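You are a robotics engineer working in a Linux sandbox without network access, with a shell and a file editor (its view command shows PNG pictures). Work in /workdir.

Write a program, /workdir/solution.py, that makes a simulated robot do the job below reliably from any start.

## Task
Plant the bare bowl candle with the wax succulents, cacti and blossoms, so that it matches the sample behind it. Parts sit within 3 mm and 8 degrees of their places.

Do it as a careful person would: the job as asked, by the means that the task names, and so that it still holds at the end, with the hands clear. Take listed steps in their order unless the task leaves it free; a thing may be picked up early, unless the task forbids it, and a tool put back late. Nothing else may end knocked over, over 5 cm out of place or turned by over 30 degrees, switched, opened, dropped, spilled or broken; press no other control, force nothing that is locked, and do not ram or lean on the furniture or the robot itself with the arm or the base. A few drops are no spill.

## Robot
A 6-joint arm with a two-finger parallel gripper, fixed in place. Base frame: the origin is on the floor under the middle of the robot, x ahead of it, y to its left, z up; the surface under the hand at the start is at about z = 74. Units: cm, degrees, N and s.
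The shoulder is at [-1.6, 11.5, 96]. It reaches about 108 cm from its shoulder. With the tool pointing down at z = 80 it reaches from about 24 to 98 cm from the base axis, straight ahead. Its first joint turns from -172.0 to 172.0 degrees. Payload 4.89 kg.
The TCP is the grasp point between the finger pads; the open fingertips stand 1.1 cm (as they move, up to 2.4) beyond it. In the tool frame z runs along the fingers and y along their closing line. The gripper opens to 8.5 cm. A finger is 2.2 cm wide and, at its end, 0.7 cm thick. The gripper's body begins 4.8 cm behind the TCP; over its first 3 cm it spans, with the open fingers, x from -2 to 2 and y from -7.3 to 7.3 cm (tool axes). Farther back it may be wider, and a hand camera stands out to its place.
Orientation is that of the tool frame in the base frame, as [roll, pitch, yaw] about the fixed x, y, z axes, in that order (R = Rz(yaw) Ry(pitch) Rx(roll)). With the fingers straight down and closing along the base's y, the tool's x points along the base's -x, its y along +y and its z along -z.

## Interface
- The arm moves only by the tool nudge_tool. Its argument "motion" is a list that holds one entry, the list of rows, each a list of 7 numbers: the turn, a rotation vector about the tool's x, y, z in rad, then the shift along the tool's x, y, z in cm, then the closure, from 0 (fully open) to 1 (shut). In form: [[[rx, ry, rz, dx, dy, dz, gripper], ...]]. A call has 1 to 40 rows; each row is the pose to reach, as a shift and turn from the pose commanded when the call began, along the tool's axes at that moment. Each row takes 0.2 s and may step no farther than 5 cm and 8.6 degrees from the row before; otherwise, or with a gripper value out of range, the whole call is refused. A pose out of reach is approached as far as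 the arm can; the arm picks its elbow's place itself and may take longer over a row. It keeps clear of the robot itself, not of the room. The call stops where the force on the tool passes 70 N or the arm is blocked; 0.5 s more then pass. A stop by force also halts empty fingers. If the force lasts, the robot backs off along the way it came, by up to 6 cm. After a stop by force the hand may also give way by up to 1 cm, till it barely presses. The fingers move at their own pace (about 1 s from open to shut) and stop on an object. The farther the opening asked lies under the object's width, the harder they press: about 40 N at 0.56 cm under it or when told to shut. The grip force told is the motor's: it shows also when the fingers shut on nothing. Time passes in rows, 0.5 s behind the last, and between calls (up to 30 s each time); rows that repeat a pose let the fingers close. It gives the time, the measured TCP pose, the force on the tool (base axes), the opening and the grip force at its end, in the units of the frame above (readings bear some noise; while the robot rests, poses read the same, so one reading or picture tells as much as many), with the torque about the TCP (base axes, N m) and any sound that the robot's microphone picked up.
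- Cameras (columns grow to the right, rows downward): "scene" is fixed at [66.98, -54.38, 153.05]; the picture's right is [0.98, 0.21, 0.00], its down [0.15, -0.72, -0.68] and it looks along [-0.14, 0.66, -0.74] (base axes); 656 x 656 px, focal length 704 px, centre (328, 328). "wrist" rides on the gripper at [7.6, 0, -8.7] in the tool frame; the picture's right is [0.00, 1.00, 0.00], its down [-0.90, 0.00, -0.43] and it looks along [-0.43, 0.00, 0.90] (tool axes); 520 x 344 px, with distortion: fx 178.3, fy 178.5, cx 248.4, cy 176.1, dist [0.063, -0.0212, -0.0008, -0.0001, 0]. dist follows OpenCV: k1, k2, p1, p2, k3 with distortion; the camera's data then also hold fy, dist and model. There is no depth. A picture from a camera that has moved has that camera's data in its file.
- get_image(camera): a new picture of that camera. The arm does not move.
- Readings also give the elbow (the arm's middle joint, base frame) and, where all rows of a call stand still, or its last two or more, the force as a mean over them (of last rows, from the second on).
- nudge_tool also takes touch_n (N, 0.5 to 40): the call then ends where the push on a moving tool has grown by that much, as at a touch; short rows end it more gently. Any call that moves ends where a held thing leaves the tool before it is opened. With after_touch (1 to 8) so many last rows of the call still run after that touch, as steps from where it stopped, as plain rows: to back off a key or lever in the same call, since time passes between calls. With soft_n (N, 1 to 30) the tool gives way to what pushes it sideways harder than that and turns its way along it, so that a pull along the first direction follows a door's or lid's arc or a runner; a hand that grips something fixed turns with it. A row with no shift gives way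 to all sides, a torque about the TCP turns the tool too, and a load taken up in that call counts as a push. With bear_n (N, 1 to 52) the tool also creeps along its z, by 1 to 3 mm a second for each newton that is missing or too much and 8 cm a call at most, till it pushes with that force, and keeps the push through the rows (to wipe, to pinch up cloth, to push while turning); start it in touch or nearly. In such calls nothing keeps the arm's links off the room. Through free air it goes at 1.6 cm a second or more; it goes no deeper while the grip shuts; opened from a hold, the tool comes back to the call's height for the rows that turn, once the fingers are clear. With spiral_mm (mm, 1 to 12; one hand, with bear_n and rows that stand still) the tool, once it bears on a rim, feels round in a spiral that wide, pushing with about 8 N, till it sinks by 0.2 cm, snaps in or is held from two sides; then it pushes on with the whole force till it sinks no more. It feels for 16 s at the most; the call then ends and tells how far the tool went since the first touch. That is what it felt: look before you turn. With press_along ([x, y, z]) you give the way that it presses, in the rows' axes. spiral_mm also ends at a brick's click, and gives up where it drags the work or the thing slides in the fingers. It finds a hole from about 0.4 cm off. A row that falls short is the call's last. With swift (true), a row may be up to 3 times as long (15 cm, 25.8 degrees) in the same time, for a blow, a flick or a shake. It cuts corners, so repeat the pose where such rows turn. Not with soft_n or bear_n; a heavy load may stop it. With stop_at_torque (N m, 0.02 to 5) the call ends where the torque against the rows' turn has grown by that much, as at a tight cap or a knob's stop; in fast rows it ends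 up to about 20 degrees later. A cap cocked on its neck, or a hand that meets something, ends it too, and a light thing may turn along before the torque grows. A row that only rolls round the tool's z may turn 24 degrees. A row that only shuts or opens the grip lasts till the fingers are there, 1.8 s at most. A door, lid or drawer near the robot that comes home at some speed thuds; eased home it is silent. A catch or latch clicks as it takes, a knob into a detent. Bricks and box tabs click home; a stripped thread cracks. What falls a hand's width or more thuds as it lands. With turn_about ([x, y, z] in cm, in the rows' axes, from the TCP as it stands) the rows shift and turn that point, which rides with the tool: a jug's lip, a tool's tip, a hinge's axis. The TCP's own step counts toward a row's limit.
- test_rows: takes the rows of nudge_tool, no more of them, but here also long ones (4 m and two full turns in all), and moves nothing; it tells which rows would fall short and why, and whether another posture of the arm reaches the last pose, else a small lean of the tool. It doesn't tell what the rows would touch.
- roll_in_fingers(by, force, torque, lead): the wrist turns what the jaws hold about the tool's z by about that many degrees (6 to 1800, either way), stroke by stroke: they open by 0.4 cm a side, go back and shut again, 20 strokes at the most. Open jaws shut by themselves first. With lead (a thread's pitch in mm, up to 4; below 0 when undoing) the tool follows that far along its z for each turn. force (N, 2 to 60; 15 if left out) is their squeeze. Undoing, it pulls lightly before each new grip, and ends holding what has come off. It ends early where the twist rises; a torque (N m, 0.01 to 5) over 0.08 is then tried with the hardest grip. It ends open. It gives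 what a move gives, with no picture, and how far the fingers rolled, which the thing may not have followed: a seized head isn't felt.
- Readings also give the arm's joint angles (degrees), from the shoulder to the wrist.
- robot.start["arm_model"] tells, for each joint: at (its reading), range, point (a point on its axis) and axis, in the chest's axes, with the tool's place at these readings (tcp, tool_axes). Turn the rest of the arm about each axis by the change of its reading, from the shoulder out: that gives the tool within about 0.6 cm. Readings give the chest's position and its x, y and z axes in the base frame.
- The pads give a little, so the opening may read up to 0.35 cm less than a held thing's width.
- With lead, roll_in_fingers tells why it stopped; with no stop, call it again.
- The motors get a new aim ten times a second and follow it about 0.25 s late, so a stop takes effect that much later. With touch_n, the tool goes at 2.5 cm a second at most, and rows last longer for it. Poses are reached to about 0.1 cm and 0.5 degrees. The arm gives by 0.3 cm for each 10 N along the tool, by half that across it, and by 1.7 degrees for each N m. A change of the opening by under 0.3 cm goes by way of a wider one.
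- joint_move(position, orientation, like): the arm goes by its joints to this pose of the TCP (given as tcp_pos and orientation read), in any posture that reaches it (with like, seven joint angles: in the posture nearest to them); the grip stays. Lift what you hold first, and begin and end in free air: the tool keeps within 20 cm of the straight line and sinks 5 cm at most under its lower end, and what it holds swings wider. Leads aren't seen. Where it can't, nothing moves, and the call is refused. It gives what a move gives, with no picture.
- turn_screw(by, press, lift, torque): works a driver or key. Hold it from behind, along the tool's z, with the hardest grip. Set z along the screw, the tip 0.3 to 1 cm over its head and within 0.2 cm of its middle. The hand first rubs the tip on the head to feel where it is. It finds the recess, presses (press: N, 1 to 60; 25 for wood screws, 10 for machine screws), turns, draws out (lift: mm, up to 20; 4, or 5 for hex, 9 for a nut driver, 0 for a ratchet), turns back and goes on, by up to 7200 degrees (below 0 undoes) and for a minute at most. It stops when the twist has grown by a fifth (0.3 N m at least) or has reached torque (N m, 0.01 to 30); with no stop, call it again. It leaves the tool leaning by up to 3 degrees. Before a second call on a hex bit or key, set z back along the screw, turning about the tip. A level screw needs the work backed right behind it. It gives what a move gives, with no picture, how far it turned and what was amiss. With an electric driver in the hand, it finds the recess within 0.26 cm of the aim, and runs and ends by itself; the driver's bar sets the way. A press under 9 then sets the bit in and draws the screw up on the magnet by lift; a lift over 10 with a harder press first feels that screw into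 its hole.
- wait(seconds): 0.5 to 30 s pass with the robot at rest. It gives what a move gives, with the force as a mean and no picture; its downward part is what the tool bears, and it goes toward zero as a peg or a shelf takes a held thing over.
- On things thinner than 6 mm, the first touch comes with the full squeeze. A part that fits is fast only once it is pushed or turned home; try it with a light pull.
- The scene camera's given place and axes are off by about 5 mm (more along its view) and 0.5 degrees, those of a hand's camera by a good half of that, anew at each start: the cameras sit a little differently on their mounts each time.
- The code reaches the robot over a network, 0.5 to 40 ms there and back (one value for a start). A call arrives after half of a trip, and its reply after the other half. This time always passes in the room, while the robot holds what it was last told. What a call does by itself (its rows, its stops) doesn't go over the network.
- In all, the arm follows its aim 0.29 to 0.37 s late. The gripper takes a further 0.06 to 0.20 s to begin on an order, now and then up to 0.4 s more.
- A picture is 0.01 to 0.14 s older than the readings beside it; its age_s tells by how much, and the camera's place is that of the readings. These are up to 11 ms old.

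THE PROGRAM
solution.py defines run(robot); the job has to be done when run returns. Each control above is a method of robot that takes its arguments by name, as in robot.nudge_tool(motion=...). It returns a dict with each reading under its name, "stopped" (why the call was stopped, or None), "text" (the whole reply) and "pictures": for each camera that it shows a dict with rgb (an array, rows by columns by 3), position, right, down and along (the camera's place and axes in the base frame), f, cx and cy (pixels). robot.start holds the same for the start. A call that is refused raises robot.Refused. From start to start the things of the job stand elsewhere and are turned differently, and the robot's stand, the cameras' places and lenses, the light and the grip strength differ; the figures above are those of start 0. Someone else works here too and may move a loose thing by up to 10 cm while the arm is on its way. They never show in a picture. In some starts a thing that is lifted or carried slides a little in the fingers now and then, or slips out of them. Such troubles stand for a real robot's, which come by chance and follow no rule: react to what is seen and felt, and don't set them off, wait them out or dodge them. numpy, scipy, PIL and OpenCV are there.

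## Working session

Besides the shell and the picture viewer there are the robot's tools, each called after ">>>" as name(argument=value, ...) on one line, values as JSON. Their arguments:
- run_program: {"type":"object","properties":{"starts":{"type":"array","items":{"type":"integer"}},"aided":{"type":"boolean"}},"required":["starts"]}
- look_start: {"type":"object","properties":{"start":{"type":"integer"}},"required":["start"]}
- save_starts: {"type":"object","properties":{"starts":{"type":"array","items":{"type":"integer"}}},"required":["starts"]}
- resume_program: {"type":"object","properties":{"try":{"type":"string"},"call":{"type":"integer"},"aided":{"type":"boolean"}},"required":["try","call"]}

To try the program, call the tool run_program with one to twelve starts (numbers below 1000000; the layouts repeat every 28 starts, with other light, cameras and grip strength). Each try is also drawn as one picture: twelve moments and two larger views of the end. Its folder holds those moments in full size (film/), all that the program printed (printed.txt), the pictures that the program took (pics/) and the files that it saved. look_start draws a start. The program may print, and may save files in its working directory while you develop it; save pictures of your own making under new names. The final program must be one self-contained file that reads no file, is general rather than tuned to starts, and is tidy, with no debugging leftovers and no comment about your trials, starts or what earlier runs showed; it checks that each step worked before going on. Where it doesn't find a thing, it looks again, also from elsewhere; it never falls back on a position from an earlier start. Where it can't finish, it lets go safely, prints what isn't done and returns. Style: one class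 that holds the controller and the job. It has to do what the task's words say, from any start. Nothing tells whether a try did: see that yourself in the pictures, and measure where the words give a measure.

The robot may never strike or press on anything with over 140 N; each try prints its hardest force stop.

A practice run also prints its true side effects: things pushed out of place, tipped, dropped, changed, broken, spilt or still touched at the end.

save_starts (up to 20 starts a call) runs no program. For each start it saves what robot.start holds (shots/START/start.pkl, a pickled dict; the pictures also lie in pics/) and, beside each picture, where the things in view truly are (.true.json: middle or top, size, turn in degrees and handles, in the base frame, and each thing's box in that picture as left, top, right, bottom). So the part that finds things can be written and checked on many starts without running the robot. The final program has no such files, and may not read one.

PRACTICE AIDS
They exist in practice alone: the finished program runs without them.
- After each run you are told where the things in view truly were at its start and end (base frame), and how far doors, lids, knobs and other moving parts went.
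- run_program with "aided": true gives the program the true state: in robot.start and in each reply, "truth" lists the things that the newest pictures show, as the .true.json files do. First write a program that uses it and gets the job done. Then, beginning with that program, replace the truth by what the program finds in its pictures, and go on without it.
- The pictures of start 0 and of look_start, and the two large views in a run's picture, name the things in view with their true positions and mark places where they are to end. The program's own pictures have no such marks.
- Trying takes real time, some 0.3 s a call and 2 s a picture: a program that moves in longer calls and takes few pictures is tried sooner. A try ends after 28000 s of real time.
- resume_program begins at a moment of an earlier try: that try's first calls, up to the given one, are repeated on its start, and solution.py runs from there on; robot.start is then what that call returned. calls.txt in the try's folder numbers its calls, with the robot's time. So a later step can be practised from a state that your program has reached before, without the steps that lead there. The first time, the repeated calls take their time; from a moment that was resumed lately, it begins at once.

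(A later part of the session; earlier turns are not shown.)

View /tmp/b.png

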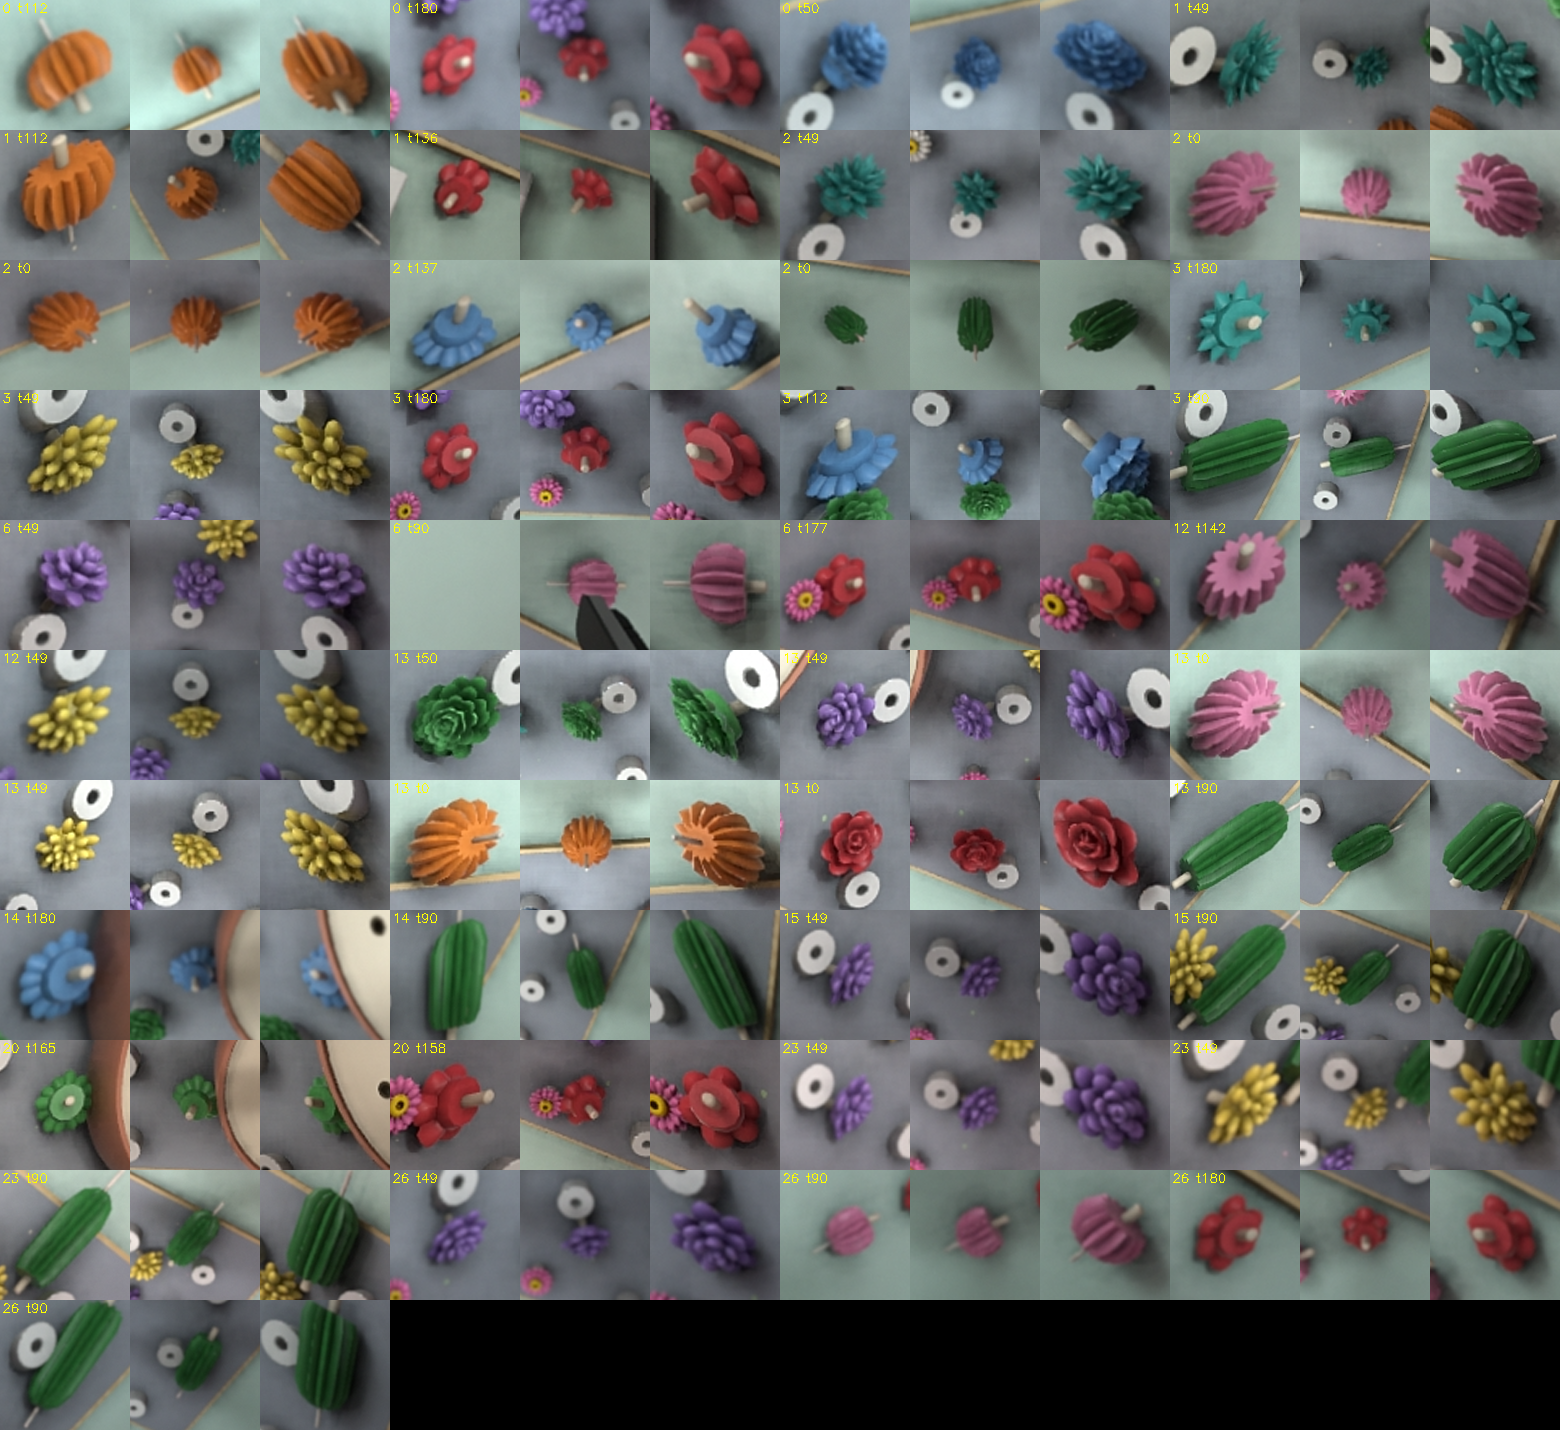

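```bash
cd /workdir && cat build.sh && ls -la . src dev && cat src/10_head.py
```

```text
#!/bin/bash
cd /workdir
if [ -n "$1" ]; then cat $(ls src/*.py | grep -v 99_) dev/$1.py > solution.py; else cat src/*.py > solution.py; fi
cat $(ls src/*.py | grep -v 99_) > dev/core.py
python3 -c "import ast;ast.parse(open('solution.py').read())"
.:
total 68
drwxr-xr-x  8 agent agent  4096 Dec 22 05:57 .
drwxr-xr-x 22 root  root   4096 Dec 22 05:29 ..
-rwxr-xr-x  1 agent agent   248 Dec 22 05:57 build.sh
drwxr-xr-x  2 agent agent  4096 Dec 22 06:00 dev
-rw-r--r--  1 agent agent   385 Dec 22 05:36 mont.py
drwxr-xr-x  2 agent agent  4096 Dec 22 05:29 pics
drwxr-xr-x 20 agent agent  4096 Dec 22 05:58 runs
drwxr-xr-x 30 agent agent  4096 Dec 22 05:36 shots
-rw-r--r--  1 agent agent 17146 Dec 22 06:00 solution.py
drwxr-xr-x  2 agent agent  4096 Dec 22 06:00 src
drwxr-xr-x  3 agent agent  4096 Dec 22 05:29 start0
-rw-r--r--  1 agent agent   641 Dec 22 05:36 tab.py

dev:
total 44
drwxr-xr-x 2 agent agent  4096 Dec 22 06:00 .
drwxr-xr-x 8 agent agent  4096 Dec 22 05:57 ..
-rw-r--r-- 1 agent agent  3428 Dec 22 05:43 base.py
-rw-r--r-- 1 agent agent  2386 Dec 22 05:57 collect.py
-rw-r--r-- 1 agent agent 17146 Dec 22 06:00 core.py
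-rw-r--r-- 1 agent agent   617 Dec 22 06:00 ds.py
-rw-r--r-- 1 agent agent   846 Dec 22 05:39 vw.py

src:
total 32
drwxr-xr-x 2 agent agent 4096 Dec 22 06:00 .
drwxr-xr-x 8 agent agent 4096 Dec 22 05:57 ..
-rw-r--r-- 1 agent agent 1375 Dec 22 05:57 10_head.py
-rw-r--r-- 1 agent agent 6644 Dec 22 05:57 30_arm.py
-rw-r--r-- 1 agent agent 9127 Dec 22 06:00 40_camera.py
"""Plant the bare bowl candle so that it matches the sample behind it.

The hand camera is calibrated on the holes of the bowl.  Parts are found by colour and their
poses fitted to their outlines.  Parts that do not stand upright are turned over in steps and
stood in a holder.  Then succulents, cacti and blossoms are planted and checked in turn.
Lengths are in cm, angles in degrees.
"""
from types import SimpleNamespace as Record

import cv2
import numpy as np
from scipy.optimize import least_squares, linear_sum_assignment
from scipy.spatial.transform import Rotation

UP = np.array([0.0, 0.0, 1.0])

# The arm's links and the hand camera (tool axes).
UPPER_ARM, FOREARM, SIDE_OFFSET, WRIST_OFFSET, TOOL_LENGTH = 42.5, 39.2, 13.4, 10.0, 24.2
FULL_OPENING = 8.5
CAMERA_PLACE = np.array([7.6, 0.0, -8.7])
CAMERA_AXIS = np.array([-0.43, 0.0, 0.903])

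# The kit, from the middle of the wax: x toward the sample, y to the left, z up.
RING_RADIUS, BOWL_RADIUS, BOWL_TOP = 6.6, 10.0, 0.5
BOARD_X, BOARD_Y, BOARD_TOP, TABLE_TOP = (-13.5, 12.5), (-34.0, 34.0), -4.3, -5.2
HOLDERS = [(-7.5, -17), (0.5, -17), (8.5, -17), (0.5, -26),
           (-7.5, 17), (0.5, 17), (-7.5, 26), (0.5, 26), (8.5, 26)]
HOLDER_RADIUS, HOLDER_TOP = 1.2, -2.7
POSTS = [(-7.5, -26), (8.5, 17)]
POST_RADIUS, POST_TOP = 0.65, -2.9
SAMPLE_WAX, SAMPLE_TOP, PLINTH_HALF, PLINTH_TOP = 3.0, 10.3, 10.5, -1.3
```

```bash
cd /workdir && cat src/30_arm.py
```

```text
class Halt(Exception):
    """A step could not be done; the text says why."""


class Planter:
    """Controller and job."""

    def __init__(self, robot):
        self.robot = robot
        self.base = np.array(robot.start["arm_model"]["point"][0]) + robot.start["chest position"]
        self.read(robot.start)
        self.aim, self.aim_turn = self.tcp.copy(), self.turn.copy()
        self.opening = FULL_OPENING
        self.camera_fix = np.zeros(6)
        self.origin, self.axes = None, np.eye(3)
        self.sample = None
        self.held = None
        self.parts = []

    # ------------------------------------------------------------------ geometry

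    @staticmethod
    def unit(v):
        return v / np.maximum(np.linalg.norm(v, axis=-1, keepdims=True), 1e-9)

    @staticmethod
    def wrap(angle):
        return (angle + 180.0) % 360.0 - 180.0

    @staticmethod
    def bearing(v):
        return float(np.degrees(np.arctan2(v[1], v[0])))

    @staticmethod
    def direction(heading, tilt=90.0):
        """Unit vector that is tilted from the vertical toward a heading."""
        h, t = np.broadcast_arrays(np.radians(heading), np.radians(tilt))
        return np.stack([np.cos(h) * np.sin(t), np.sin(h) * np.sin(t), np.cos(t)], -1)

    @staticmethod
    def tilt_of(axis):
        return float(np.degrees(np.arccos(np.clip(axis[2], -1, 1))))

    @staticmethod
    def frame(heading, lean):
        """Tool axes: the camera's side faces the heading and the hand leans toward it."""
        ch, sh = np.cos(np.radians(heading)), np.sin(np.radians(heading))
        cl, sl = np.cos(np.radians(lean)), np.sin(np.radians(lean))
        return np.array([[ch * cl, sh, -ch * sl], [sh * cl, -ch, -sh * sl], [-sl, 0.0, -cl]])

    def attitude(self, turn):
        """Heading and lean of tool axes."""
        return self.bearing(turn[:, 1]) + 90.0, float(np.degrees(np.arctan2(-turn[2, 0], -turn[2, 2])))

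    def to_world(self, kit_point):
        return self.origin + np.asarray(kit_point, float) @ self.axes.T

    def to_kit(self, point):
        return (np.asarray(point, float) - self.origin) @ self.axes

    def homeward(self, point):
        """The heading that puts the last joint in the middle of its range."""
        d = np.asarray(point)[:2] - self.base[:2]
        return self.bearing(-d) - np.degrees(np.arcsin(SIDE_OFFSET / max(np.hypot(*d), 15.0)))

    # ------------------------------------------------------------------ arm

    def posture(self, tcp, turn, spare=0.6):
        """The last joint's angle and the centres of the wrist's links; None if out of reach."""
        wrist = tcp - TOOL_LENGTH * turn[:, 2]
        d = wrist - self.base
        reach = np.hypot(d[0], d[1])
        if reach < 24.0:
            return None
        swing = np.arctan2(d[1], d[0]) - np.arcsin(SIDE_OFFSET / reach)
        side = np.array([-np.sin(swing), np.cos(swing), 0.0])
        link = np.cross(turn[:, 2], side)
        if np.linalg.norm(link) < 0.25:
            return None
        link = self.unit(link)
        middle = wrist - WRIST_OFFSET * link
        inner = middle - SIDE_OFFSET * side
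        span = np.linalg.norm(inner - self.base)
        roll = np.degrees(np.arctan2(link @ turn[:, 1], -link @ turn[:, 0]))
        if not 24.0 < span < UPPER_ARM + FOREARM - spare or abs(roll) > 170.0:
            return None
        along = (inner - self.base) / span
        part = (UPPER_ARM ** 2 - FOREARM ** 2 + span ** 2) / (2 * span)
        elbow = self.base + part * along + np.sqrt(UPPER_ARM ** 2 - part ** 2) * np.cross(along, side)
        forearm = inner + np.outer([0.0, 0.25, 0.5], elbow - inner)
        return Record(roll=roll, links=np.vstack([wrist, middle, forearm]))

    def read(self, reply):
        self.reply = reply
        self.tcp = np.array(reply["tcp_pos"], float)
        self.turn = Rotation.from_euler("xyz", reply["orientation"], degrees=True).as_matrix()
        self.width = reply["grip_width"]
        self.force = np.array(reply.get("mean force", reply["contact_force"]), float)

    def leg(self, start, goal, step):
        """Poses along a straight line; the hand turns the way that the last joint allows."""
        (p0, turn0), (p1, turn1) = start, goal
        (h0, l0), (h1, l1) = self.attitude(turn0), self.attitude(turn1)
        home0, home1 = self.homeward(p0), self.homeward(p1)
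        ends = [self.posture(p, turn, spare=0.0) for p, turn in (start, goal)]
        rolls = [e.roll if e else self.wrap(home - h) for e, home, h in zip(ends, (home0, home1), (h0, h1))]
        rough = self.wrap(home1 - home0) - (rolls[1] - rolls[0])
        swing = rough + self.wrap(h1 - h0 - rough)
        count = int(np.ceil(max(np.linalg.norm(p1 - p0) / step, np.hypot(swing, l1 - l0) / 7.9, 1)))
        return [(p0 + s * (p1 - p0), self.frame(h0 + s * swing, l0 + s * (l1 - l0)))
                for s in np.arange(1, count + 1) / count]

    def follow(self, poses, **options):
        """Run through the poses; False if the arm was stopped or fell short."""
        closure = float(np.clip(1 - self.opening / FULL_OPENING, 0, 1))
        for first in range(0, len(poses), 40):
            batch = poses[first:first + 40]
            rows = [[*map(float, Rotation.from_matrix(self.aim_turn.T @ turn).as_rotvec()),
                     *map(float, self.aim_turn.T @ (p - self.aim)), closure] for p, turn in batch]
            self.read(self.robot.nudge_tool(motion=[rows], **options))
            self.aim, self.aim_turn = batch[-1]
            twist = Rotation.from_matrix(self.aim_turn.T @ self.turn).magnitude()
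            if self.reply["stopped"] or "bear_n" in options or twist > 0.04 \
                    or np.linalg.norm(self.tcp - self.aim) > 0.9:
                self.aim, self.aim_turn = self.tcp.copy(), self.turn.copy()
                return False
        return True

    def move(self, tcp, turn=None, step=4.7, rest=0, **options):
        goal = (np.asarray(tcp, float), self.aim_turn if turn is None else turn)
        poses = self.leg((self.aim, self.aim_turn), goal, step)
        return self.follow(poses + poses[-1:] * rest, **options)

    def settle(self, tcp, within=0.07, tries=3):
        """Take out what the arm's play leaves between the tool and its goal."""
        for _ in range(tries):
            error = tcp - self.tcp
            if np.hypot(*error[:2]) < within and abs(error[2]) < 2 * within:
                return
            self.move(self.aim + 0.8 * error, rest=1)

    def set_opening(self, opening, rest=0):
        self.opening = min(opening, FULL_OPENING)
        self.follow([(self.aim, self.aim_turn)] * (1 + rest))
```

```bash
cd /workdir && cat src/40_camera.py && cat dev/collect.py dev/ds.py dev/vw.py
```

```text
    # ------------------------------------------------------------------ cameras

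    def make_view(self, picture, on_hand):
        view = Record(rgb=np.ascontiguousarray(picture["rgb"]), on_hand=on_hand,
                      told_place=np.array(picture["position"], float),
                      told_axes=np.column_stack([picture[k] for k in ("right", "down", "along")]),
                      focal=np.array([picture["f"], picture.get("fy", picture["f"])], float),
                      centre=np.array([picture["cx"], picture["cy"]], float),
                      dist=np.array(picture.get("dist", np.zeros(5)), float),
                      tcp=self.tcp.copy(), turn=self.turn.copy(), width=self.width, labels=None)
        return self.fix_view(view, self.camera_fix if on_hand else np.zeros(6))

    @staticmethod
    def fix_view(view, fix):
        view.place = view.told_place + view.told_axes @ fix[:3]
        view.axes = view.told_axes @ Rotation.from_rotvec(fix[3:]).as_matrix()
        return view

    def look(self, camera="wrist"):
        return self.make_view(self.robot.get_image(camera=camera)["pictures"][camera], camera == "wrist")

    @staticmethod
    def project(view, points):
        q = (np.asarray(points, float) - view.place) @ view.axes
        xy = np.clip(q[..., :2] / np.maximum(q[..., 2:], 0.5), -2.0, 2.0)
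        x, y, r2 = xy[..., 0], xy[..., 1], (xy ** 2).sum(-1)
        k1, k2, p1, p2, k3 = view.dist
        r2 = np.minimum(r2, 3.2)
        gain = 1 + r2 * (k1 + r2 * (k2 + r2 * k3))
        return view.centre + view.focal * np.stack([x * gain + 2 * p1 * x * y + p2 * (r2 + 2 * x * x),
                                                    y * gain + 2 * p2 * x * y + p1 * (r2 + 2 * y * y)], -1)

    def rays(self, view, pixels):
        matrix = np.array([[view.focal[0], 0, view.centre[0]], [0, view.focal[1], view.centre[1]], [0, 0, 1]])
        xy = cv2.undistortPoints(np.asarray(pixels, float).reshape(-1, 1, 2), matrix, view.dist)[:, 0]
        return self.unit(np.c_[xy, np.ones(len(xy))] @ view.axes.T)

    def on_level(self, view, pixels, z):
        rays = self.rays(view, pixels)
        return view.place + rays * ((z - view.place[2]) / np.minimum(rays[:, 2:], -0.05))

    @staticmethod
    def sample_image(image, pixels):
        """Values of an image at pixel positions; zero outside it."""
        flat = np.asarray(pixels, np.float32).reshape(-1, 2)
        padded = np.vstack([flat, np.zeros((-len(flat) % 256, 2), np.float32)]).reshape(-1, 256, 2)
        values = cv2.remap(image, padded, None, cv2.INTER_LINEAR).reshape((-1,) + image.shape[2:])
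        return values[:len(flat)].reshape(np.shape(pixels)[:-1] + image.shape[2:])

    def aim_camera(self, target, heading, lean, distance):
        turn = self.frame(heading, lean)
        return target - turn @ (CAMERA_AXIS * distance + CAMERA_PLACE), turn

    # ------------------------------------------------------------------ the bowl

    @staticmethod
    def dark_spots(view):
        """Centres of small dark spots on a bright, even ground."""
        grey = cv2.GaussianBlur(view.rgb.astype(np.float32).mean(2), (0, 0), 0.6)
        ground = cv2.morphologyEx(grey, cv2.MORPH_CLOSE, cv2.getStructuringElement(cv2.MORPH_ELLIPSE, (15, 15)))
        depth = np.clip(1 - grey / np.maximum(ground, 1.0) - 0.18, 0, None)
        count, labels, stats, _ = cv2.connectedComponentsWithStats((depth > 0).astype(np.uint8))
        spots = []
        for i in range(1, count):
            x, y, w, h, area = stats[i]
            if area < 3 or max(w, h) > 16 or max(w, h) > 2.4 * min(w, h) or min(x, y) < 3:
                continue
            around = grey[y - 3:y + h + 3, x - 3:x + w + 3]
            border = np.r_[around[0], around[-1], around[:, 0], around[:, -1]]
            weight = depth[y:y + h, x:x + w] * (labels[y:y + h, x:x + w] == i)
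            if around.shape == (h + 6, w + 6) and border.min() > max(0.72 * border.max(), 60) and weight.max() > 0.08:
                spots.append([x + weight.sum(0) @ np.arange(w) / weight.sum(),
                              y + weight.sum(1) @ np.arange(h) / weight.sum()])
        return np.array(spots).reshape(-1, 2)

    def hole_pattern(self, middle, heading):
        """The eight holes of the ring, then the middle one."""
        return np.vstack([middle + RING_RADIUS * self.direction(heading + 22.5 + 45 * np.arange(8)), middle])

    def match_holes(self, view, z):
        """The bowl's middle and heading if the view shows its pattern of holes, else None."""
        spots = self.dark_spots(view)
        if len(spots) < 6:
            return None
        points = self.on_level(view, spots, z)
        best = None
        for middle in points:
            offsets = points - middle
            radii = np.linalg.norm(offsets, axis=1)
            for i in np.flatnonzero(np.abs(radii / RING_RADIUS - 1) < 0.2):
                heading = self.bearing(offsets[i]) - 22.5
                holes = self.hole_pattern(np.zeros(3), heading) * radii[i] / RING_RADIUS
                gaps = np.linalg.norm(holes[:, None] - offsets[None], axis=2).min(1)
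                score = np.clip(1 - (gaps / 0.7) ** 2, 0, None).sum()
                if score > 5.2 and (best is None or score > best.score):
                    best = Record(score=score, middle=middle, heading=heading)
        return best

    def find_bowl(self):
        """Find the bowl roughly: in the fixed camera, else with the hand's from several places."""
        level = 79.0
        found = self.match_holes(self.make_view(self.robot.start["pictures"]["scene"], False), level)
        for swing in (0, 35, -35, 70, -70):
            if found:
                break
            place = self.base + 52 * self.direction(swing) + 13 * UP
            self.move(place, self.frame(self.homeward(place), 0), rest=2)
            found = self.match_holes(self.look(), level) or self.match_holes(self.look("scene"), level)
        if not found:
            raise Halt("the bare bowl was not found")
        return found.middle

    def calibrate(self, middle):
        """Look at the holes from several sides; fit the bowl's place and the camera's mount."""
        home = self.homeward(middle)
        views, heading = [], None
        for swing, lean, distance in ((0, 0, 30), (-75, 0, 22), (-20, -22, 24), (70, 0, 22), (15, 24, 25)):
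            tcp, turn = self.aim_camera(middle, home + swing, lean, distance)
            if self.posture(tcp, turn) is None or not self.move(tcp, turn, rest=3):
                continue
            view = self.look()
            found = self.match_holes(view, middle[2])
            if found:
                heading = found.heading if heading is None else heading
                middle = found.middle
                spots = self.dark_spots(view)
                holes = self.project(view, self.hole_pattern(middle, heading))
                gaps = np.linalg.norm(holes[:, None] - spots[None], axis=2)
                seen = np.flatnonzero(gaps.min(1) < 12)
                views.append((view, seen, spots[gaps.argmin(1)[seen]]))
        if len(views) < 3:
            raise Halt("the holes of the bowl were not seen from enough sides")

        def misses(x):
            holes = self.hole_pattern(x[:3], x[3])
            parts = [(self.project(self.fix_view(view, x[4:]), holes[seen]) - spots).ravel()
                     for view, seen, spots in views]
            return np.concatenate(parts + [0.1 * x[4:] / [0.3, 0.3, 0.3, 0.006, 0.006, 0.006]])

        fit = least_squares(misses, np.r_[middle, heading, np.zeros(6)], loss="soft_l1", f_scale=0.3)
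        if np.median(np.abs(fit.fun)) > 0.5:
            raise Halt("the hand camera could not be calibrated")
        self.camera_fix = fit.x[4:]
        self.origin = fit.x[:3] - 0.05 * UP
        views = [self.fix_view(view, self.camera_fix) for view, _, _ in views]
        self.orient_board(views, fit.x[3])
        return views

    def orient_board(self, views, heading):
        """Of the headings that the holes allow, take the one that fits the board's long side."""
        along = np.r_[np.linspace(-32, -13, 14), np.linspace(13, 32, 14)]
        inside = np.array([(x, y, BOARD_TOP) for x in (-11.5, -4, 4, 10.5) for y in along])
        outside = np.array([(x, y, TABLE_TOP) for x in (-20, -16, 16) for y in along])
        best = None
        for candidate in heading + 45 * np.arange(8):
            if abs(self.wrap(candidate - self.bearing(self.origin - self.base))) > 90:
                continue
            self.axes = Rotation.from_euler("z", candidate, degrees=True).as_matrix()
            green = []
            for points in (inside, outside):
                rgb = np.vstack([self.sample_image(v.rgb, self.project(v, self.to_world(points))) for v in views])
                rgb = rgb[rgb.max(1) > 60].astype(float)
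                green.append(np.mean(np.clip((2 * rgb[:, 1] - rgb[:, 0] - rgb[:, 2]) / rgb.sum(1), -0.1, 0.15)))
            if best is None or green[1] - green[0] > best[0]:
                best = green[1] - green[0], self.axes
        self.axes = best[1]


class Dev(Planter):
    log = []
    tag = ''
    truth = {}
    def look(self, camera="wrist"):
        r = self.robot.get_image(camera=camera)
        v = self.make_view(r["pictures"][camera], camera == "wrist")
        for t in r.get('truth', []): self.truth[t['name']] = t
        v.tag = self.tag; self.log.append(v)
        return v
    def shot(self, cam, heading, lean):
        turn = self.frame(heading, lean); home = self.unit((self.base - cam) * [1, 1, 0])
        for k in range(0, 30, 2):
            tcp = cam + k * home - turn @ CAMERA_PLACE
            if self.sample is not None and np.hypot(*(tcp - self.sample)[:2]) < 18 and tcp[2] < 93: tcp[2] = 93
            if self.posture(tcp, turn, 1.0) and self.to_kit(tcp)[0] < 28: break
        if tcp[2] > self.aim[2] + 0.5: self.move([*self.aim[:2], tcp[2]])
        if tcp[2] < self.aim[2] - 0.5: self.move([*tcp[:2], self.aim[2]], turn)
        ok = self.move(tcp, turn, rest=2)
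        if not ok: print('short', self.tag, tcp, self.reply['text'][-200:])
        return self.look()

def run(robot):
    import pickle, time
    t0 = time.time()
    s = Dev(robot)
    s.tag = 'cal'
    s.calibrate(s.find_bowl())
    s.tag = 'sample'
    h = s.bearing(-s.axes[:, 0])
    for y in (-10, 12):
        s.shot(s.to_world([13, y, 27]), h, 10)
    s.sample = np.array(s.truth['sample bowl candle']['centre'])
    s.tag = 'survey'
    for x, y in [(3, 12), (3, 32), (-15, 32), (-15, 12), (-15, -12), (-15, -32), (3, -32), (3, -12)]:
        s.shot(s.to_world([x, y, 22]), h, 0)
    names = [n for n, t in s.truth.items() if 'wax' in n and (abs(t['yaw'] - h - 90 + 360) % 360 > 3 and abs(t['yaw'] - h - 90 + 360) % 360 < 357 or t['tilt'] > 0)]
    names.sort(key=lambda n: s.to_kit(s.truth[n]['centre'])[1])
    for n in names:
        s.tag = n; c = np.array(s.truth[n]['centre']); c[2] = 95.5
        hh = s.bearing(s.base - c); u = -s.direction(hh); t = np.cross(UP, u)
        for a, b in [(2, -11), (-12, 0), (2, 11)]:
            s.move([*s.aim[:2], 93]) if a == 2 and b < 0 and s.to_kit(c)[0] > 8 else None
            s.shot(c + a * u + b * t, hh, 0)
    s.tag = 'scene'; s.look('scene')
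    pickle.dump(dict(views=[vars(v) for v in s.log], truth=s.truth, origin=s.origin, axes=s.axes, fix=s.camera_fix), open('log.pkl', 'wb'))
    print(s.origin.round(2), round(h, 2), s.camera_fix.round(3), round(time.time() - t0))
import sys,pickle,glob,importlib; sys.path.insert(0,'/workdir/dev')
from core import *
from vw import crop,grid
STARTS=[0,1,2,3,6,12,13,14,15,20,23,26]
class R: pass
def get(k,run='008',cls=None):
    r=R(); r.start=pickle.load(open(f'/workdir/shots/{k%28}/start.pkl','rb')); s=(cls or Planter)(r)
    d=pickle.load(open(f'/workdir/runs/{run}_start{k}/log.pkl','rb'))
    s.origin,s.axes,s.camera_fix=d['origin']-[0,0,0.02 if run=='008' else 0],d['axes'],d['fix']
    V=[Record(**v) for v in d['views']]
    for v in V:
        v.labels=None
        if v.on_hand: s.fix_view(v,s.camera_fix)
    return s,V,d['truth']
import pickle,cv2,numpy as np,sys
def load(run): return pickle.load(open(f'/workdir/runs/{run}/log.pkl','rb'))
def proj(pic,P):
    P=np.asarray(P,float).reshape(-1,3)-pic['position']
    z=P@pic['along']; x=P@pic['right']/z; y=P@pic['down']/z
    if 'dist' in pic:
        k1,k2,p1,p2,k3=pic['dist']; r=x*x+y*y; f=1+k1*r+k2*r*r+k3*r**3
        x,y=x*f+2*p1*x*y+p2*(r+2*x*x), y*f+p1*(r+2*y*y)+2*p2*x*y
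    return np.stack([pic['cx']+pic['f']*x,pic['cy']+pic.get('fy',pic['f'])*y],1)
def crop(img,c,h,size):
    s=size/(2*h); M=np.array([[s,0,size/2-s*c[0]],[0,s,size/2-s*c[1]]])
    return cv2.warpAffine(img,M,(size,size),flags=cv2.INTER_CUBIC)
def grid(ims,n,path):
    ims=list(ims)
    while len(ims)%n: ims.append(np.zeros_like(ims[0]))
    m=np.vstack([np.hstack(ims[i:i+n]) for i in range(0,len(ims),n)])
    cv2.imwrite(path,m[...,::-1])
```

View /workdir/start0/pics/000_scene.png

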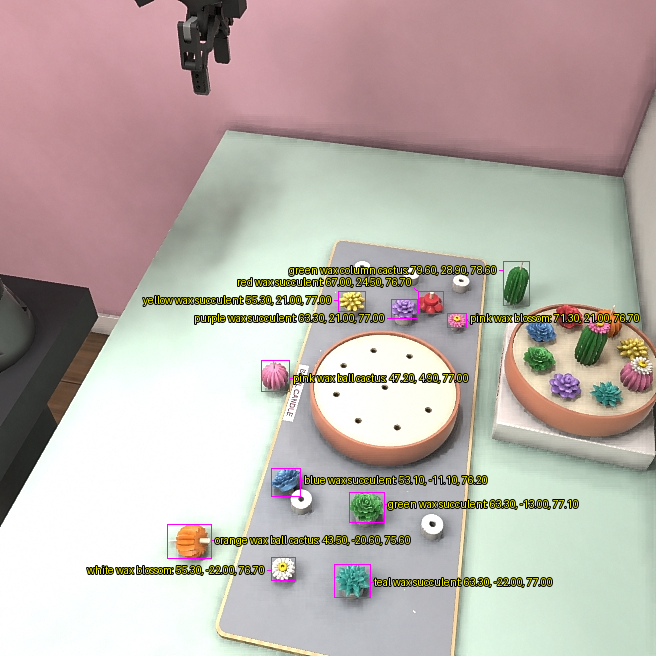

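```bash
cd /workdir && python3 tab.py | cut -c1-230 | head -70; cat tab.py
```

```text
== 0 [32.23, 33.42, 105.98] [-180.0, 0.0, 180.0] [ 66.98 -54.38 153.05] 704.1 178.3 [6.0, 0.0, 0.0] [-0.0, 0.0, 96.0]
   blue wax succulent        [53.1, -11.1, 76.2] [3.6, 3.6, 3.5] 13.0 50 [73.1, 79.3] 
   green wax column cactus   [79.6, 28.9, 78.6] [3.0, 3.0, 9.2] -75.0 0 [74.0, 83.2] 
   green wax succulent       [63.3, -13.0, 77.1] [3.6, 3.6, 3.5] -90.0 0 [75.3, 78.8] 
   orange wax ball cactus    [43.5, -20.6, 75.6] [3.7, 3.7, 6.0] -35.0 112 [72.4, 78.8] 
   pink wax ball cactus      [47.2, 4.9, 77.0] [3.7, 3.7, 6.0] -30.0 0 [74.0, 80.0] 
   pink wax blossom          [71.3, 21.0, 76.7] [2.6, 2.6, 0.9] -90.0 0 [76.3, 77.2] 
   purple wax succulent      [63.3, 21.0, 77.0] [3.6, 3.6, 3.5] -90.0 0 [75.3, 78.8] 
   red wax succulent         [67.0, 24.5, 76.7] [3.6, 3.6, 3.6] -22.0 180 [74.9, 78.5] 
   teal wax succulent        [63.3, -22.0, 77.0] [3.6, 3.6, 3.4] -90.0 0 [75.3, 78.7] 
   white wax blossom         [55.3, -22.0, 76.7] [2.6, 2.6, 0.9] -90.0 0 [76.3, 77.2] 
   yellow wax succulent      [55.3, 21.0, 77.0] [3.6, 3.6, 3.4] -90.0 0 [75.3, 78.7] 
== 1 [56.02, 1.42, 103.95] [180.0, 0.0, 180.0] [ 74.45 -49.69 150.89] 662.0 178.3 [6.0, 0.0, 0.0] [0.01, -0.01, 95.99]
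   bare bowl candle          [62.8, 4.0, 77.3] [20.0, 20.0, 4.8] -90.0 0 [74.9, 79.7] 
   blue wax succulent        [55.3, -13.0, 77.1] [3.6, 3.6, 3.5] -90.0 0 [75.3, 78.8] 
   bowl candle board         [62.3, 4.0, 75.4] [68.0, 26.0, 2.9] -90.0 0 [74.0, 76.9] 
   green wax column cactus   [64.2, 39.9, 78.6] [3.0, 3.0, 9.2] 158.0 0 [74.0, 83.2] 
   green wax succulent       [63.3, -13.0, 77.1] [3.6, 3.6, 3.5] -90.0 0 [75.3, 78.8] 
   orange wax ball cactus    [71.8, -19.2, 77.9] [3.7, 3.7, 6.0] -132.0 0 [74.9, 80.9] 
   pink wax ball cactus      [76.9, 35.5, 77.0] [3.7, 3.7, 6.0] 136.0 0 [74.0, 80.0] 
   pink wax blossom          [71.3, 21.0, 76.7] [2.6, 2.6, 0.9] -90.0 0 [76.3, 77.2] 
   purple wax succulent      [63.3, 21.0, 77.0] [3.6, 3.6, 3.5] -90.0 0 [75.3, 78.8] 
   red wax succulent         [77.9, 24.6, 75.8] [3.6, 3.6, 3.6] 66.0 136 [73.0, 78.6] 
   sample bowl candle        [87.8, 9.9, 81.7] [20.0, 20.0, 15.4] -92.0 0 [74.0, 89.4] 
   teal wax succulent        [64.5, -19.5, 76.2] [3.6, 3.6, 3.4] 85.0 49 [73.4, 78.9] 
   white wax blossom         [55.3, -22.0, 76.7] [2.6, 2.6, 0.9] -90.0 0 [76.3, 77.2] 
   yellow wax succulent      [55.3, 21.0, 77.0] [3.6, 3.6, 3.4] -90.0 0 [75.3, 78.7] 
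== 2 [60.62, -6.88, 104.93] [180.0, 0.0, -180.0] [ 95.82 -31.37 137.49] 757.8 178.3 [6.0, 0.0, 0.0] [-0.0, -0.0, 95.99]
   blue wax succulent        [63.1, 17.1, 75.8] [3.6, 3.6, 3.5] -9.0 137 [72.8, 78.8] 
   green wax column cactus   [58.0, 70.6, 78.6] [3.0, 3.0, 9.2] -17.0 0 [74.0, 83.2] 
   green wax succulent       [75.2, 28.5, 77.1] [3.6, 3.6, 3.5] -45.0 0 [75.3, 78.8] 
   orange wax ball cactus    [87.3, 30.4, 77.9] [3.7, 3.7, 6.0] -125.0 0 [74.9, 80.9] 
   pink wax ball cactus      [37.3, 41.1, 77.0] [3.7, 3.7, 6.0] 140.0 0 [74.0, 80.0] 
   pink wax blossom          [56.8, 58.2, 76.7] [2.6, 2.6, 0.9] -45.0 0 [76.3, 77.2] 
   purple wax succulent      [51.1, 52.5, 77.0] [3.6, 3.6, 3.5] -45.0 0 [75.3, 78.8] 
   red wax succulent         [50.4, 64.6, 77.1] [3.6, 3.6, 3.6] -45.0 0 [75.3, 78.9] 
   teal wax succulent        [78.8, 22.1, 76.2] [3.6, 3.6, 3.4] 104.0 49 [73.4, 78.9] 
   white wax blossom         [75.9, 16.5, 76.7] [2.6, 2.6, 0.9] -45.0 0 [76.3, 77.2] 
   yellow wax succulent      [45.5, 46.9, 77.0] [3.6, 3.6, 3.4] -45.0 0 [75.3, 78.7] 
== 3 [26.48, 46.83, 105.07] [-180.0, 0.0, 180.0] [102.08 -21.63 149.9 ] 666.5 178.3 [6.0, 0.0, 0.0] [-0.02, -0.0, 95.99]
   blue wax succulent        [72.1, 19.7, 76.8] [3.6, 3.6, 3.5] 21.0 112 [74.1, 79.5] 
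   green wax column cactus   [38.1, 49.5, 76.4] [3.0, 3.0, 9.2] -109.0 90 [74.3, 78.5] 
   green wax succulent       [75.2, 21.5, 77.1] [3.6, 3.6, 3.5] -45.0 0 [75.3, 78.8] 
   orange wax ball cactus    [81.1, 2.8, 77.0] [3.7, 3.7, 6.0] -167.0 0 [74.0, 80.0] 
   pink wax ball cactus      [35.3, 42.5, 77.9] [3.7, 3.7, 6.0] -24.0 0 [74.9, 80.9] 
   pink wax blossom          [56.8, 51.1, 76.7] [2.6, 2.6, 0.9] -45.0 0 [76.3, 77.2] 
   purple wax succulent      [51.1, 45.5, 77.0] [3.6, 3.6, 3.5] -45.0 0 [75.3, 78.8] 
   red wax succulent         [52.1, 50.6, 76.7] [3.6, 3.6, 3.6] -84.0 180 [74.9, 78.5] 
   teal wax succulent        [83.8, 21.5, 76.6] [3.6, 3.6, 3.4] 113.0 180 [74.9, 78.3] 
   white wax blossom         [75.9, 9.4, 76.7] [2.6, 2.6, 0.9] -45.0 0 [76.3, 77.2] 
   yellow wax succulent      [46.3, 42.5, 76.2] [3.6, 3.6, 3.4] -9.0 49 [73.4, 79.0] 
== 4 [60.27, 4.52, 105.53] [-180.0, 0.0, 180.0] [ 19.44 -62.8  143.22] 709.0 178.3 [6.0, 0.0, 0.0] [0.01, -0.0, 96.0]
   bare bowl candle          [62.8, -6.0, 77.3] [20.0, 20.0, 4.8] -90.0 0 [74.9, 79.7] 
   blue wax succulent        [55.3, -23.0, 77.1] [3.6, 3.6, 3.5] -90.0 0 [75.3, 78.8] 
   bowl candle board         [62.3, -6.0, 75.4] [68.0, 26.0, 2.9] -90.0 0 [74.0, 76.9] 
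   green wax column cactus   [67.0, 29.3, 78.6] [3.0, 3.0, 9.2] -115.0 0 [74.0, 83.2] 
   green wax succulent       [63.3, -23.0, 77.1] [3.6, 3.6, 3.5] -90.0 0 [75.3, 78.8] 
   orange wax ball cactus    [55.0, -38.9, 77.9] [3.7, 3.7, 6.0] 91.0 0 [74.9, 80.9] 
   pink wax ball cactus      [77.4, 27.4, 77.0] [3.7, 3.7, 6.0] -166.0 0 [74.0, 80.0] 
   pink wax blossom          [71.3, 11.0, 76.7] [2.6, 2.6, 0.9] -90.0 0 [76.3, 77.2] 
   purple wax succulent      [63.3, 11.0, 77.0] [3.6, 3.6, 3.5] -90.0 0 [75.3, 78.8] 
   red wax succulent         [71.3, 20.0, 77.1] [3.6, 3.6, 3.6] -90.0 0 [75.3, 78.9] 
   sample bowl candle        [89.2, 2.7, 81.7] [20.0, 20.0, 15.4] -90.0 0 [74.0, 89.4] 
   teal wax succulent        [63.3, -32.0, 77.0] [3.6, 3.6, 3.4] -90.0 0 [75.3, 78.7] 
   white wax blossom         [55.3, -32.0, 76.7] [2.6, 2.6, 0.9] -90.0 0 [76.3, 77.2] 
   yellow wax succulent      [55.3, 11.0, 77.0] [3.6, 3.6, 3.4] -90.0 0 [75.3, 78.7] 
== 5 [44.83, -30.2, 106.24] [180.0, 0.0, 180.0] [ 53.82  66.48 159.91] 716.9 178.3 [6.0, 0.0, 0.0] [0.0, -0.02, 96.01]
   blue wax succulent        [60.3, -3.0, 77.1] [3.6, 3.6, 3.5] -90.0 0 [75.3, 78.8] 
   green wax column cactus   [51.8, 21.6, 78.6] [3.0, 3.0, 9.2] 149.0 0 [74.0, 83.2] 
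   green wax succulent       [68.3, -3.0, 77.1] [3.6, 3.6, 3.5] -90.0 0 [75.3, 78.8] 
import json,pickle
for s in range(28):
    d=pickle.load(open(f'shots/{s}/start.pkl','rb'))
    print('==',s,d['tcp_pos'],d['orientation'],d['pictures']['scene']['position'],d['pictures']['scene']['f'],d['pictures']['wrist']['f'], d['arm_model']['point'][0],d['chest position'])
    T={}
    for c in ('scene','wrist'):
        for t in json.load(open(f'shots/{s}/pics/000_{c}.true.json'))['things']: T[t['name']]=t
    for n in sorted(T):
        t=T[n]
        print('   %-25s'%n,t['centre'],t['size'],t['yaw'],t['tilt'],t['foot_top_z'],{k:v for k,v in t.items() if k not in('name','centre','size','yaw','tilt','foot_top_z','box')} or '')Traceback (most recent call last):
  File "/workdir/tab.py", line 10, in <module>
    print('   %-25s'%n,t['centre'],t['size'],t['yaw'],t['tilt'],t['foot_top_z'],{k:v for k,v in t.items() if k not in('name','centre','size','yaw','tilt','foot_top_z','box')} or '')
    ~~~~~^^^^^^^^^^^^^^^^^^^^^^^^^^^^^^^^^^^^^^^^^^^^^^^^^^^^^^^^^^^^^^^^^^^^^^^^^^^^^^^^^^^^^^^^^^^^^^^^^^^^^^^^^^^^^^^^^^^^^^^^^^^^^^^^^^^^^^^^^^^^^^^^^^^^^^^^^^^^^^^^^^^^^^^^^^^^
BrokenPipeError: [Errno 32] Broken pipe
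```

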